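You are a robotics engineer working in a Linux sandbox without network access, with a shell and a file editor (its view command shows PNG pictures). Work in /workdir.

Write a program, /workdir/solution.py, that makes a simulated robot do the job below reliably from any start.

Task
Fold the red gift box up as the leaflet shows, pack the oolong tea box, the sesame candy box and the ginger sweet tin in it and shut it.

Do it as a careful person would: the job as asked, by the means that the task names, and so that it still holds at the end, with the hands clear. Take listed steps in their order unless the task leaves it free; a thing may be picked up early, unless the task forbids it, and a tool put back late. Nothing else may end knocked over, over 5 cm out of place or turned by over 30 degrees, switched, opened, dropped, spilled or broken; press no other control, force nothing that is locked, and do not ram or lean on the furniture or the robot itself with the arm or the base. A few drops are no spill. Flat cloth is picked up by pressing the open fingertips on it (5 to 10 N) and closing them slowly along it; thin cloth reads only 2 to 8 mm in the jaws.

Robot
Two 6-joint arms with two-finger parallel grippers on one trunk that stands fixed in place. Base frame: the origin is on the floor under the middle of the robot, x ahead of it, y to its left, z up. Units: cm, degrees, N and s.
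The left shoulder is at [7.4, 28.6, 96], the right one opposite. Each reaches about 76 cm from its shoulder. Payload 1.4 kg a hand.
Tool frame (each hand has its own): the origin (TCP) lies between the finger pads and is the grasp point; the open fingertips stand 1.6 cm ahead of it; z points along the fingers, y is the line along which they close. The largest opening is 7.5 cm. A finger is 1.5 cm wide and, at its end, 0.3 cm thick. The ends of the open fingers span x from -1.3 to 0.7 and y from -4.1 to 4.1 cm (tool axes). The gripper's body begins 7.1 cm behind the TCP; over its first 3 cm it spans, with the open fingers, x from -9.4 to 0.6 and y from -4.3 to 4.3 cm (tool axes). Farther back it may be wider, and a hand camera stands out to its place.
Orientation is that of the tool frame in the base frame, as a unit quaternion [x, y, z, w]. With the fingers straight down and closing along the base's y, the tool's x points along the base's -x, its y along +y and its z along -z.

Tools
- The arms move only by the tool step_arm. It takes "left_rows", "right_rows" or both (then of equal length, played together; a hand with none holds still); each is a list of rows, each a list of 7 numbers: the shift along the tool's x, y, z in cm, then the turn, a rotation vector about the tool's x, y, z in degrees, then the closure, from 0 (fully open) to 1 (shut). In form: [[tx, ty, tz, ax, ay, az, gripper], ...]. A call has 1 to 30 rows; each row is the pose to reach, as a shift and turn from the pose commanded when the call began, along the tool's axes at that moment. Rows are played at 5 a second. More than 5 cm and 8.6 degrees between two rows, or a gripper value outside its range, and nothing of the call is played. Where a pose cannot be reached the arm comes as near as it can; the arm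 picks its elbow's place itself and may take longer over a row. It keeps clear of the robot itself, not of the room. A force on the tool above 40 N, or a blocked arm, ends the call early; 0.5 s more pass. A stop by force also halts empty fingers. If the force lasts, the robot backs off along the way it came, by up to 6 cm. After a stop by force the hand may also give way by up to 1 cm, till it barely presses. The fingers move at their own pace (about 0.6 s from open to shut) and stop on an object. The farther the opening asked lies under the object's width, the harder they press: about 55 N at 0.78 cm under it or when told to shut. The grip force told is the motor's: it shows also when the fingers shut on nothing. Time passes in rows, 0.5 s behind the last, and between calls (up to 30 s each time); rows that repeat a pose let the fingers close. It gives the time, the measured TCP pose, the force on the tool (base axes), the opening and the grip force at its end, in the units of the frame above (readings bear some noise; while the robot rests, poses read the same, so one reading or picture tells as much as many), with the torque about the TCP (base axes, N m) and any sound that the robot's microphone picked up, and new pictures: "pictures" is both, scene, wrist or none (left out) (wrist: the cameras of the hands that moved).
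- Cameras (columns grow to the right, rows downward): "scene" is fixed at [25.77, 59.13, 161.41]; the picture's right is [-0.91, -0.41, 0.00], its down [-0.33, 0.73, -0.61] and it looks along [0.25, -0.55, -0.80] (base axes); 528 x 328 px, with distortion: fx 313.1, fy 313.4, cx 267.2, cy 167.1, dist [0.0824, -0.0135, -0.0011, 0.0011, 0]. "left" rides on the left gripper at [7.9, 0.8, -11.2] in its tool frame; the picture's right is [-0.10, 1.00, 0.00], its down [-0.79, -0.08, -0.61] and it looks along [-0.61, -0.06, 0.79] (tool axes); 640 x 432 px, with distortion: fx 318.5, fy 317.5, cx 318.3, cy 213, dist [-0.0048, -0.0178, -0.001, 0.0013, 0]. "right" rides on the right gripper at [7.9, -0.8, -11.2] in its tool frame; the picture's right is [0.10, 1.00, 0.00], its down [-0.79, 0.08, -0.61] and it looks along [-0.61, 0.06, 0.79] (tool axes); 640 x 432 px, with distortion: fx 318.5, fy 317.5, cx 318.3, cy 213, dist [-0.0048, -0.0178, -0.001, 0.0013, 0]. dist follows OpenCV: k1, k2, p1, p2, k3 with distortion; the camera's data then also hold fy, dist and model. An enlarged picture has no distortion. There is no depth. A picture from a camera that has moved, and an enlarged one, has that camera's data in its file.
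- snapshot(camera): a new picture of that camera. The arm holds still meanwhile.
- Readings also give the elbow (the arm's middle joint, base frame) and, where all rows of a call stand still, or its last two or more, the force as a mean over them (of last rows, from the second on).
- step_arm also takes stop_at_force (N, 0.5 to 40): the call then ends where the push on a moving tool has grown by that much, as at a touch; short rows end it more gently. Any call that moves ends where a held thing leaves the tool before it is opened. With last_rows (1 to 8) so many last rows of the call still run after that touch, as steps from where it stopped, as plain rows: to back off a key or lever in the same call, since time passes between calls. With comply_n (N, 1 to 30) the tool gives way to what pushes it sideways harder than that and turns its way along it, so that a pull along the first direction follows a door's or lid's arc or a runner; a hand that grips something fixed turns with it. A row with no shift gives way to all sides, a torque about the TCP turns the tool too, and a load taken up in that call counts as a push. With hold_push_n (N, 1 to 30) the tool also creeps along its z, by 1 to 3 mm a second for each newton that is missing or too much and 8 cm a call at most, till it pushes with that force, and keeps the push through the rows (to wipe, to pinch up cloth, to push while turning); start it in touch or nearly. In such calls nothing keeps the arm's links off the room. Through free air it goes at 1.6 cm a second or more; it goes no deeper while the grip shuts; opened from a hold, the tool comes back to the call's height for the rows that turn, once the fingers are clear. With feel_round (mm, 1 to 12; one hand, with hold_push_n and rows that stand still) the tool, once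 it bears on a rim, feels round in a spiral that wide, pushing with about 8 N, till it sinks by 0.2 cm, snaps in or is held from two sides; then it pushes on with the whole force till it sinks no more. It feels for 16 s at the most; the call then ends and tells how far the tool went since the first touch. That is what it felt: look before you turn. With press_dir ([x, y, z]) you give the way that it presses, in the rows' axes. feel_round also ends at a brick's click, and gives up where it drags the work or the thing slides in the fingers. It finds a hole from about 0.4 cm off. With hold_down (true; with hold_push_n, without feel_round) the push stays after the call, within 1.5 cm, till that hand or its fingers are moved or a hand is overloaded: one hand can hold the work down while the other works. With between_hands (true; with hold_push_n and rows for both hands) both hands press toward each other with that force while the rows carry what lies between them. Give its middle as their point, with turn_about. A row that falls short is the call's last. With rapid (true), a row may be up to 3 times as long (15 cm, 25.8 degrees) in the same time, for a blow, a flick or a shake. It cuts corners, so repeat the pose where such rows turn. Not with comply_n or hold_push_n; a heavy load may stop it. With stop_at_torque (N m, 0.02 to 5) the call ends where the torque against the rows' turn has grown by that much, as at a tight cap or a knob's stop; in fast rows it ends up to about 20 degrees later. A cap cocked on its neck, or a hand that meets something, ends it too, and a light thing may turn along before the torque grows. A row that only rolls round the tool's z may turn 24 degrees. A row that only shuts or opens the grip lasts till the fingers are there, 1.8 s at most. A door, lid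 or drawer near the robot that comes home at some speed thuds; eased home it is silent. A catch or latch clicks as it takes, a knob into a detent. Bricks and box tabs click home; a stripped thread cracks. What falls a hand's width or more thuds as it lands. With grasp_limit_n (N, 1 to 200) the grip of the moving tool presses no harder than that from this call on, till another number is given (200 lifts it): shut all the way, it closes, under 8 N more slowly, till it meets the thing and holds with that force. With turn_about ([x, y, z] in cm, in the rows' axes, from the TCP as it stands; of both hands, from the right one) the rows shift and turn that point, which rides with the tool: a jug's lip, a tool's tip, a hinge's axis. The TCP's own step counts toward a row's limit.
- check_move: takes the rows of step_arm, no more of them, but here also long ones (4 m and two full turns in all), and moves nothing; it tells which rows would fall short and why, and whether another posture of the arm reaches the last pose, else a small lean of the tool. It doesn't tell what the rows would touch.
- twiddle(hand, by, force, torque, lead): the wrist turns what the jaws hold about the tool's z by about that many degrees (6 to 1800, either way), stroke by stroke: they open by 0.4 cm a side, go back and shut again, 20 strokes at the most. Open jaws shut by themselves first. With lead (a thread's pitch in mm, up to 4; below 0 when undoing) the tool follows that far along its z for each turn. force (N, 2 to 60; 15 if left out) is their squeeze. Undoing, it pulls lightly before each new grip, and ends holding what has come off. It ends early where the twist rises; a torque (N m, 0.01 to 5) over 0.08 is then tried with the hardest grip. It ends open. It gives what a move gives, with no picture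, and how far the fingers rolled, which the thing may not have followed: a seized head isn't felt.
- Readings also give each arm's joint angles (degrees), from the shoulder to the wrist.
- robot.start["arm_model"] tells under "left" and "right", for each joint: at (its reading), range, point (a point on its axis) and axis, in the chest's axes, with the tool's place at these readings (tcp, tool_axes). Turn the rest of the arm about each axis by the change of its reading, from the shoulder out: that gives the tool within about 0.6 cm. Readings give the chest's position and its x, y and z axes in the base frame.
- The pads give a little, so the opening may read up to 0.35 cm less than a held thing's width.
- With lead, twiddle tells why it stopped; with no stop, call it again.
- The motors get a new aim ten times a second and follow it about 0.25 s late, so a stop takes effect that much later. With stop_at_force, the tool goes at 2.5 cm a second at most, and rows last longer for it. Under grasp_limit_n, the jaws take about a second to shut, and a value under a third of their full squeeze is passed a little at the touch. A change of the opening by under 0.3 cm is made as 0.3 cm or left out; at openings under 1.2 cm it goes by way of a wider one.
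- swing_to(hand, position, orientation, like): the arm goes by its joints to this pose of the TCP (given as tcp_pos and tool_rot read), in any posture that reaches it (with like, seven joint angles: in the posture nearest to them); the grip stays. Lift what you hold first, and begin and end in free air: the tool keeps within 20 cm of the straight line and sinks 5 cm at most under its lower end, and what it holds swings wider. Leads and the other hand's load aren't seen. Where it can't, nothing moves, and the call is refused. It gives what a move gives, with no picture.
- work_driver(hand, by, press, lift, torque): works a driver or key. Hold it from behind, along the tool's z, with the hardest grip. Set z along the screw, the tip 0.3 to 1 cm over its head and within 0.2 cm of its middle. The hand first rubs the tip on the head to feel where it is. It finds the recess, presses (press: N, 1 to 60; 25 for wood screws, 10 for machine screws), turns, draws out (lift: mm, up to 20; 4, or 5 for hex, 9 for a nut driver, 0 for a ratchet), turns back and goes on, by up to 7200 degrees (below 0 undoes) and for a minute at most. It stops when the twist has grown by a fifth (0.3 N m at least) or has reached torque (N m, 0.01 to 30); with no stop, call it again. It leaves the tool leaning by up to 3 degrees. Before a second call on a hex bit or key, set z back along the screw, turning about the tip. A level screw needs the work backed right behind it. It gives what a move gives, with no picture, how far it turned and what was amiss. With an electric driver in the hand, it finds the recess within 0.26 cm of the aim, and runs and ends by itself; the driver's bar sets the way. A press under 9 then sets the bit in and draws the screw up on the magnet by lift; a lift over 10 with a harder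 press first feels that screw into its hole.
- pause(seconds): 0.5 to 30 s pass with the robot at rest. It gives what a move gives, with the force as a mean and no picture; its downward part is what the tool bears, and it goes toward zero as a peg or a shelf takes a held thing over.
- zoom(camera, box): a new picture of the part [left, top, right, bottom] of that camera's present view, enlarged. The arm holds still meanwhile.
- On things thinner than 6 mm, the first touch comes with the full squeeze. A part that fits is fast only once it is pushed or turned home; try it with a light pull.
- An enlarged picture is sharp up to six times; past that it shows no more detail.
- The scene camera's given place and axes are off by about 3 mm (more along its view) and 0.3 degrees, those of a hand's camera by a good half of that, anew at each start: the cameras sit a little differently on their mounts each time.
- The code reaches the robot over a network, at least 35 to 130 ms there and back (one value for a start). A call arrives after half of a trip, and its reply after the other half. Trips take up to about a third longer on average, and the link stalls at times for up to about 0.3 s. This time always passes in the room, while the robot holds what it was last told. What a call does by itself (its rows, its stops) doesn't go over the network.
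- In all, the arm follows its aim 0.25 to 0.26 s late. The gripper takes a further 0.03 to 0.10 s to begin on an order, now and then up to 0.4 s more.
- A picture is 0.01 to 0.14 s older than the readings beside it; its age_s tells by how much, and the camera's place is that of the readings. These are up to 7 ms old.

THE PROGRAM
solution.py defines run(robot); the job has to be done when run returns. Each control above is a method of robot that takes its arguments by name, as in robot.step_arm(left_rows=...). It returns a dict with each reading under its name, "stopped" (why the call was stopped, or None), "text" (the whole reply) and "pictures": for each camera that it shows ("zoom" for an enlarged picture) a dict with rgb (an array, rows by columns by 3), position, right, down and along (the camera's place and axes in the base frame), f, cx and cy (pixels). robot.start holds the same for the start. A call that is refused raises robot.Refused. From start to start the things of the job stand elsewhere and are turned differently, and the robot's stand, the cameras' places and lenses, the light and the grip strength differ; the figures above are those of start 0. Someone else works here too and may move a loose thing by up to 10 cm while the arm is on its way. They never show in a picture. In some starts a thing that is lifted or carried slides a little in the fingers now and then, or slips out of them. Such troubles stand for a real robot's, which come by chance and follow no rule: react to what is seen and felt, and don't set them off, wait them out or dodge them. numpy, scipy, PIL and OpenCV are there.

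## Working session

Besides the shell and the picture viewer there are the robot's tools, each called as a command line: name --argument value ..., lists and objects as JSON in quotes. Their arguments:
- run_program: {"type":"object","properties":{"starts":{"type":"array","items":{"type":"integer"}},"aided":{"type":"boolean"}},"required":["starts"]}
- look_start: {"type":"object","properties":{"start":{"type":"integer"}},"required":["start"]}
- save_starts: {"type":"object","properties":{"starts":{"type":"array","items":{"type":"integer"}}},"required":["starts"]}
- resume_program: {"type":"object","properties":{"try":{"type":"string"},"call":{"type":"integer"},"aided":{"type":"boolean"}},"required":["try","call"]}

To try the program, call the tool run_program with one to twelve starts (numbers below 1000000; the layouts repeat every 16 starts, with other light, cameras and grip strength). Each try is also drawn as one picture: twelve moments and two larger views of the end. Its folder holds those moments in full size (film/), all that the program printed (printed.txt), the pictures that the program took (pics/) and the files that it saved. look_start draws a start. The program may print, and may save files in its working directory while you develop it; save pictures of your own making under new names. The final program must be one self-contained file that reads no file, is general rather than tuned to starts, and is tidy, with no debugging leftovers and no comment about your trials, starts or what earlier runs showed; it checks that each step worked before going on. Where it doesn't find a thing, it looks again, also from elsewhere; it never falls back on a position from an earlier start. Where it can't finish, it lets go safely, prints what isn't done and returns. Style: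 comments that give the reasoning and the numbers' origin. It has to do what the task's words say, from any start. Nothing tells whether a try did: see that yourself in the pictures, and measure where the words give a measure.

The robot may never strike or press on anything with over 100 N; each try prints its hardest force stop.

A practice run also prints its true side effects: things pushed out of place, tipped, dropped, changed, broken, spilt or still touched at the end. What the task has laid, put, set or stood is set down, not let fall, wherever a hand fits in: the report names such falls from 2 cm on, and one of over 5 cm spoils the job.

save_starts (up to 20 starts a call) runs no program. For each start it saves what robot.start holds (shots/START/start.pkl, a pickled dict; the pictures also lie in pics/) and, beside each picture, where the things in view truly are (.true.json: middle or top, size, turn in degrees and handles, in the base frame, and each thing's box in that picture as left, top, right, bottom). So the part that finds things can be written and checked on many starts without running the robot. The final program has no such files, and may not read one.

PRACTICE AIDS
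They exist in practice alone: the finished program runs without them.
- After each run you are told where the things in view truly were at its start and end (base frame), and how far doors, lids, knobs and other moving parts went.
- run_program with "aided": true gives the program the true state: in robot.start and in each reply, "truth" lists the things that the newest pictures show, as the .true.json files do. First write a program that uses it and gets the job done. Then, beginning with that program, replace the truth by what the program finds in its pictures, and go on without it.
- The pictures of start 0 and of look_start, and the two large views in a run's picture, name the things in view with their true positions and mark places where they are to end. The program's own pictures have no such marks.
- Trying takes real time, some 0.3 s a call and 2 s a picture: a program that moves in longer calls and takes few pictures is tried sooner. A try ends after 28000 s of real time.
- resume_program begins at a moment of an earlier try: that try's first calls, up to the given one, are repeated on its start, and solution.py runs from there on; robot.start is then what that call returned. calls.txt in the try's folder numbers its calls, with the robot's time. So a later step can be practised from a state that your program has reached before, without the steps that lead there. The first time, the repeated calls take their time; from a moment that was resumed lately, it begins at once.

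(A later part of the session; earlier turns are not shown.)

```bash
cd /workdir && ls && wc -l *.py
```

```text
__pycache__
all_scene.png
arm0.py
body.pkl
box.py
c1.py
coll.py
core.py
dump.py
e1.py
e10.py
e11.py
e12.py
e13.py
e14.py
e2.py
e3.py
e4.py
e5.py
e6.py
e7.py
e8.py
e9.py
f1.py
f2.py
f3.py
f4.py
fake.py
geo.py
kin.py
last.sh
lay.py
leaf_all.png
lg.sh
lib0.py
mk.sh
model0.py
mos.py
p1.py
p2.py
pics
pl.py
plan.py
probe1.pkl
probe2.pkl
rect.png
rect.py
runs
shots
solution.py
start0
t1.py
t2.py
t3.py
t4.py
top.py
v.png
vis.py
     1 arm0.py
    31 box.py
    14 c1.py
    43 coll.py
   201 core.py
     7 dump.py
    17 e1.py
     4 e10.py
     5 e11.py
     3 e12.py
     6 e13.py
     5 e14.py
    15 e2.py
    17 e3.py
    22 e4.py
    27 e5.py
    37 e6.py
    28 e7.py
    24 e8.py
    39 e9.py
    31 f1.py
    36 f2.py
    34 f3.py
    40 f4.py
    40 fake.py
    18 geo.py
    43 kin.py
    11 lay.py
   188 lib0.py
    12 model0.py
     9 mos.py
     7 p1.py
    10 p2.py
    52 pl.py
    44 plan.py
    20 rect.py
   493 solution.py
    37 t1.py
     9 t2.py
     9 t3.py
    19 t4.py
    16 top.py
   145 vis.py
  1869 total
```

```bash
cd /workdir && cat core.py
```

```text
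import numpy as np,pickle,cv2
from scipy.spatial.transform import Rotation as Rot
np.set_printoptions(precision=2,suppress=True,linewidth=200)
LOG=open('log.txt','w')
def log(*a): print(*a,file=LOG,flush=True)
def rot(axis,deg):
    x,y,z=np.asarray(axis,float)/np.linalg.norm(axis);t=np.radians(deg);K=np.array([[0,-z,y],[z,0,-x],[-y,x,0]])
    return np.eye(3)+np.sin(t)*K+(1-np.cos(t))*K@K
def rv(R): return np.degrees(Rot.from_matrix(R).as_rotvec())
def vr(v): return rot(v,np.linalg.norm(v)) if np.any(v) else np.eye(3)
def sin(a):return np.sin(np.radians(a))
def cos(a):return np.cos(np.radians(a))
def V(*a):return np.array(a,float)
RX,RY,RZ=(lambda a:rot((1,0,0),a)),(lambda a:rot((0,1,0),a)),(lambda a:rot((0,0,1),a))
DOWN=np.diag([-1.,1,-1])
def ori(az,tilt,xaz):return rot((sin(az),-cos(az),0),tilt)@RZ(xaz-180)@DOWN
def fing(R,d,g=0):return V(0,-np.sign(R[:,1]@d)*(3.75*(1-g)+.05),1.6)
TIP=V(0,0,1.6);KP=V(80,80,80,10,10,10);SIDES={'left':1,'right':-1};OTHER={'left':'right','right':'left'}
class Arm:
    J=[0,1,3,4,5,6]
    def __init__(s,start,h):
        m=start.get('arm_model',ARM0)[h]; c=np.array(start['chest position']);s.side=SIDES[h]
        s.at=np.array(m['at'])[s.J]; s.rng=np.array(m['range'])[s.J]
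        s.pt=np.array(m['point'])[s.J]+c; s.ax=np.array(m['axis'])[s.J]
        s.tcp=np.array(m['tcp'])+c; s.R0=Rot.from_matrix(np.array(m['tool_axes']).T).as_matrix()
    def fk(s,q,full=False):
        R=np.eye(3);t=np.zeros(3);P=[];A=[]
        for i in range(6):
            P.append(R@s.pt[i]+t);A.append(R@s.ax[i])
            Ri=rot(s.ax[i],q[i]-s.at[i]); t=t+R@(s.pt[i]-Ri@s.pt[i]); R=R@Ri
        p=R@s.tcp+t
        return (p,R@s.R0,np.array(P),np.array(A)) if full else (p,R@s.R0)
    def ik(s,p,R,q0,it=40):
        q=np.array(q0,float)
        for _ in range(it):
            pp,RR,P,A=s.fk(q,True)
            e=np.r_[p-pp,20*Rot.from_matrix(R@RR.T).as_rotvec()]
            if np.abs(e).max()<1e-2:break
            Jm=np.r_[np.cross(A,pp-P).T,20*A.T]
            d=np.degrees(Jm.T@np.linalg.solve(Jm@Jm.T+1.0*np.eye(6),e))
            q=np.clip(q+d*min(1,25/np.abs(d).max()),s.rng[:,0],s.rng[:,1])
        return q,np.linalg.norm(e)
    def solve(s,p,R):
        w=p+R@[-4.4,0,-16.6];az=np.degrees(np.arctan2(w[1]-s.pt[0][1],w[0]-s.pt[0][0]))*s.ax[0][2];best=None
        for j7 in(0,80,-80):
            q,e=s.ik(p,R,[az,30,80,50,90,j7],25)
            if best is None or e<best[1]:best=(q,e)
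            if e<.03:break
        return best
    def spheres(s,q,g):
        p,R,P,A=s.fk(q,True);w=3.75*(1-g);H=[]
        for k in(1,-1):
            H+=[(.1,k*(w+.2),1.2,.45),(-.2,k*(w+.4),0,.8),(0,k*(w+.7),-1.8,1),(-2,k*(w+.5),-1.8,1),(0,k*(w+1.1),-4,1.2),(-2.5,k*(w+1),-4,1.2),(-5.3,k*(w+1),-4.2,1.2),(-8.2,k*(w+1),-4.9,1.1),(-8.2,k*(w+1),-7,1.1),(0,k*(w+1),-6,1.1)]
        H+=[(x,y,-6.8,1.5) for x in(-8,-4.2,-.3) for y in(-2.8,0,2.8)]+[(-4.4,0,z,3) for z in(-10,-13,-16,-18.5)]
        H=np.array(H+[(8,.8*s.side,-12.3,1.8),(5,.5*s.side,-12.5,.7),(3,.3*s.side,-12.5,.7),(1,0,-12.5,.7)]);C=[np.c_[H[:,:3]@R.T+p,H[:,3]]]
        j6=p+R@[-4.4,0,-16.6];o=A[4]*np.sign((P[4]-j6)@A[4])
        C.append([[*(j6+o*k),3.1] for k in(5.5,7.8)])
        C.append([[*(P[3]+A[3]*k),3.2] for k in(-1.5,1.5)])
        up=np.cross(A[3],P[3]-P[2]);up*=np.sign(up[2])/np.linalg.norm(up)
        C.append([[*(P[2]+(P[3]-P[2])*t+up*4*(1-t)),3.3] for t in np.linspace(0,.85,7)])
        C.append([[*(P[1]+(P[2]-P[1])*t),3.5] for t in np.linspace(.3,1,6)])
        return np.vstack(C)
def gap(S,T):return (np.linalg.norm(S[:,None,:3]-T[None,:,:3],axis=2)-S[:,None,3]-T[None,:,3]).min()
def bodygap(S):
    S=S[:-6]
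    return min((np.sqrt(np.maximum(S[:,0]-a,0)**2+np.maximum(z0-S[:,2],S[:,2]-z1)**2+np.maximum(np.abs(S[:,1])-w,0)**2)-S[:,3]).min() for a,z0,z1,w in((20.14,88.73,86.76,45.49),(24.64,85.34,82.81,48.4)))
class Goal:
    """where the TCP truly is to be, the closure, and the force with which the fingertip is to press"""
    def __init__(s,p,R,g=None,F=None,raw=False):s.p,s.R,s.g,s.F,s.raw=np.array(p,float),R,g,F,raw
class Bot:
    def __init__(s,robot):
        s.rb=robot; s.r=robot.start; s.cmd={};s.g={};s.truth={};s.dq={h:np.zeros(6) for h in SIDES};s.box=Box([0,0,0]);s.dry=type(robot).__name__=='Fake'
        for h in SIDES:s.cmd[h]=s.read(h); s.g[h]=float(np.clip(1-s.r[h+'_width']/7.5,0,1))
        s.note(s.r); s.arm={h:Arm(s.r,h) for h in SIDES}; s.scene=s.r['pictures'].get('scene');s.db=[]
        if s.dry:robot.bot=s
    def q(s,h): return np.array(s.r[h+'_joint angles'])[Arm.J]
    def note(s,r):
        for t in r.get('truth',[]) or []:s.truth[t['name'].replace('red gift box ','')]=dict(t,t=s.r['t'])
    def sync(s):
        if s.dry and getattr(s,'synced',0):return s.box
        s.synced=1
        b=s.truth['red gift box'];s.box=Box([*b['centre'][:2],b['yaw']],{k:s.truth[k]['now'] for k in HINGES if k in s.truth});return s.box
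    def read(s,h): return np.array(s.r[h+'_tcp_pos']),Rot.from_quat(s.r[h+'_tool_rot']).as_matrix()
    def pose(s,h):
        p,R=s.read(h);e=s.jac(h)@s.dq[h];return p+e[:3],vr(e[3:])@R
    def jac(s,h):
        p,R,P,A=s.arm[h].fk(s.q(h),True);return np.r_[np.cross(A,p-P).T*np.pi/180,A.T]
    def tip(s,h,off=TIP):
        p,R=s.pose(h);return s.box.R.T@(p+R@off-s.box.c)
    def force(s,h): return s.box.R.T@s.r[h+'_force']
    def at(s,tip,R,g=None,off=TIP,F=None):
        B=s.box.R;return Goal(s.box.c+B@(np.array(tip,float)-R@off),B@R,g,None if F is None else B@np.array(F,float))
    def aim(s,h,w):
        if w.raw:return w.p,w.R
        if s.dry:return w.p,w.R
        a=s.arm[h];q,e=a.ik(w.p,w.R,s.q(h),12)
        if e>.1:q=a.solve(w.p,w.R)[0]
        p1,R1,P,A=a.fk(q,True);q=q-s.dq[h]
        if w.F is not None:q=q+np.degrees(np.cross(A,p1+R1@TIP-P)@w.F/100/KP)
        p2,R2=a.fk(q)
        return w.p+p2-p1,R2@R1.T@w.R
    def rows(s,h,goals,v,w):
        p,R=s.cmd[h];g=s.g[h];out=[]
        for goal in goals:
            p1,R1=s.aim(h,goal);g=g if goal.g is None else goal.g
            d=rv(R.T@R1);n=max(1,int(np.ceil(max(np.linalg.norm(p1-p)/v,np.linalg.norm(d)/w))))
            out+=[(p+(p1-p)*i/n,R@vr(d*i/n),g) for i in range(1,n+1)];p,R=p1,R1
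        return out
    def go(s,left=None,right=None,v=3.,w=8.,tag='',**kw):
        P={h:s.rows(h,x,v,w) for h,x in(('left',left),('right',right)) if x is not None}
        for h in P:
            q=s.q(h);told=0;a=s.arm[h]
            for i,(p,R,g) in enumerate(P[h]):
                q,e=a.ik(p,R,q)
                if e>.1:
                    told or log('  UNREACH',tag,h,i,p,'e',round(e,2),q.round(0));told=1;P[h][i]=(*a.fk(np.clip(q,a.rng[:,0]+1,a.rng[:,1]-1)),g)
        n=max(len(x) for x in P.values())
        for h in P:P[h]+=[P[h][-1]]*(n-len(P[h]))
        pic=kw.pop('pictures',None)
        for k in range(0,n,30):
            a=dict(kw)
            for h in P:
                p0,R0=s.cmd[h]
                a[h+'_rows']=[[*map(float,R0.T@(p-p0)),*map(float,rv(R0.T@R)),float(g)] for p,R,g in P[h][k:k+30]]
            if pic and k+30>=n:a['pictures']=pic
            s.r=s.rb.step_arm(**a);s.note(s.r)
            for h in P:
                p,R,g=P[h][k:k+30][-1];s.cmd[h]=(p,R);s.g[h]=g
            if s.r['stopped']:
                log('  STOP',tag,s.r['stopped'])
                for h in P:s.cmd[h]=s.read(h)
                break
        for h in P if tag else ():log(tag,'t',s.r['t'],h[0],'tip',s.tip(h),'F',s.force(h).round(0),'w',s.r[h+'_width'])
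        extra=[l[:200] for l in s.r['text'].split('\n') if l and not l.startswith(('left_','right_','chest','t:','left joints','right joints','stopped'))]
        if extra: log('   ',s.r['t'],extra)
        if 'out of reach' in s.r['text']:
            for h in P:s.cmd[h]=s.read(h)
        return s.r
    def do(s,h,*goals,**kw):return s.go(**{h:list(goals)},**kw)
    def path(s,h,goal):
        a=s.arm[h];q0=a.ik(*s.cmd[h],s.q(h))[0];q1,e=a.solve(*s.aim(h,goal))
        if e>.1: log('  FLY UNREACH',h,e,q1.round(0));q1=np.clip(q1,a.rng[:,0]+1,a.rng[:,1]-1)
        n=int(np.abs(q1-q0).max()/5)+1
        return [Goal(*a.fk(q0+(q1-q0)*i/n),goal.g,raw=True) for i in range(1,n+1)]
    def fly(s,**goals):return s.go(**{h:s.path(h,w) for h,w in goals.items()})
    def park(s,*hands,z=96):s.fly(**{h:Goal([32,38 if h=='left' else -30,z],DOWN) for h in hands})
    def wait(s,t):
        while t>0:s.r=s.rb.pause(seconds=min(t,30));t-=30
    def snap(s,cam):
        r=s.rb.snapshot(camera=cam);s.note(r);return r['pictures'][cam]
    def look(s,h,pic=None,show=None,tag=''):
        pic=pic or s.snap(h);box=s.sync()
        if s.dry:return
        J=s.jac(h);v=View(pic,s.read(h)[0],J@s.dq[h],(.5,1.5));refine(box,[v],reaches=(36,24,16,10,6,4,3,3))
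        if tag or v.hits<50:log('  reg',tag,h[0],v.hits,'/',len(v.info[0]),(v.err-v.err0).round(1),'sd',v.sd[:3])
        s.db.append(dict(pic=pic,h=h,r={k:x for k,x in s.r.items() if k not in('pictures','truth')},truth=dict(s.truth),tag=tag))
        if v.hits>30:s.dq[h]=s.dq[h]+J.T@np.linalg.solve(J@J.T+np.diag([.003]*3+[.03]*3),v.err-v.err0)
        if show:cv2.imwrite(show+'.png',overlay(box,v)[...,::-1])
    def zoom(s,P,half):
        c=s.scene=s.scene or s.snap('scene');P=s.box.c+s.box.R@np.array(P,float);u,v=project(c,P);k=c['f']*half/((P-c['position'])@c['along'])
        r=s.rb.zoom(camera='scene',box=[max(0,int(u-k*1.6)),max(0,int(v-k)),min(528,int(u+k*1.6)),min(328,int(v+k))]);s.note(r)
        return r['pictures']['zoom']
    def A(s,*k):return [round(s.box.ang[x] if s.dry else s.truth[x]['now']) for x in k]
    def guess(s,d):
        if s.dry:s.box.ang.update(d)
    def ang(s,tag=''):
        b=s.truth['red gift box'];t=s.r['t']
        log('   BOX',tag,t,b['centre'],b['yaw'],b.get('tilt'),' '.join('%s%s=%.0f'%('' if x['t']>=t-.6 else '~',k.replace('left ','L').replace('right ','R').replace(' wall','').replace(' ',''),x['now']) for k,x in s.truth.items() if 'now' in x and abs(x['now'])>1.5))
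    def save(s,name):
        pickle.dump((s.r['t'],s.cmd,s.g,s.truth,s.dq),open(name+'.pkl','wb'));log('SAVED',name,'t',s.r['t'])
    def dump(s):pickle.dump(s.db,open('db.pkl','wb'))
def load(robot,path):
    b=Bot(robot);t,b.cmd,b.g,tr,b.dq=pickle.load(open('/workdir/runs/'+path+'.pkl','rb'));b.truth={**tr,**b.truth};b.sync();log('resume',t,b.r['t']);return b
BASE={'left':V(6,30),'right':V(6,-30)}
def natural(h,xy):
    d=xy-BASE[h];az=np.degrees(np.arctan2(d[1],d[0]));return ori(az,np.clip((np.linalg.norm(d)-36)*1.4,0,35),az+180)
def drag(b,goal,edge=20,N=6,mu=.45,G=None):
    if G is None:G=np.array([(x,y) for x in np.arange(-22,22.1,2) for y in np.arange(-11,30,2) if (abs(y)<4.5 and not 8<abs(x)<11) or (abs(x)<8.5) or (abs(x)<14.5 and (8<abs(y)<12 or 18<y<22))])
    if b.dry:b.sync().pose[:]=goal;return
    for it in range(8):
        b.snap('scene');p0=b.sync().pose.copy();d=np.array(goal)-p0;log('drag',p0)
        if np.abs(d[:2]).max()<1 and abs(d[2])<3:return
        for f in(1,.7,.5,.35,.2):
            path=[p0+d*f*t for t in np.linspace(0,1,max(2,int(max(abs(d[2])*f/5,np.hypot(*d[:2])*f/2))+1))]
            W=np.array([G@RZ(p[2])[:2,:2].T+p[:2] for p in path])
            r={h:np.linalg.norm(W-BASE[h],axis=2).max(0) for h in BASE};ok=W[...,0].min(0)>max(28,edge+2)
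            sep=(W[:,:,None,1]-W[:,None,:,1]).min(0)
            cost=np.maximum(r['left']-42,0)[:,None]+np.maximum(r['right']-42,0)[None]+np.maximum(26-sep,0)+.02*np.abs(G).sum(1)[:,None]+.02*np.abs(G).sum(1)[None]
            cost[~((ok&(r['left']<55))[:,None]&(ok&(r['right']<57))[None]&(sep>17))]=1e9
            i,j=np.unravel_index(cost.argmin(),cost.shape)
            if cost[i,j]<1e8:break
        else:log('no stroke');return
        T={'left':W[:,i],'right':W[:,j]}
        def wp(h,xy,z,F=None):
            R=natural(h,xy);return Goal(V(*xy,74.3+z)-R@TIP,R,1,F)
        b.fly(**{h:wp(h,T[h][0],4) for h in T})
        b.go(**{h:[wp(h,T[h][0],.2),wp(h,T[h][0],.2,V(0,0,-N))] for h in T},v=1.5)
        def F(h,k):
            v=T[h][k]-T[h][k-1];return V(*(v/max(np.linalg.norm(v),.3)*mu*N),-N)
        b.go(**{h:[wp(h,T[h][k],.2,F(h,k)) for k in range(1,len(path))] for h in T},v=4)
        b.go(**{h:[wp(h,T[h][-1],.2,V(0,0,-N/2)),wp(h,T[h][-1],1),wp(h,T[h][-1],8)] for h in T},v=3)
```

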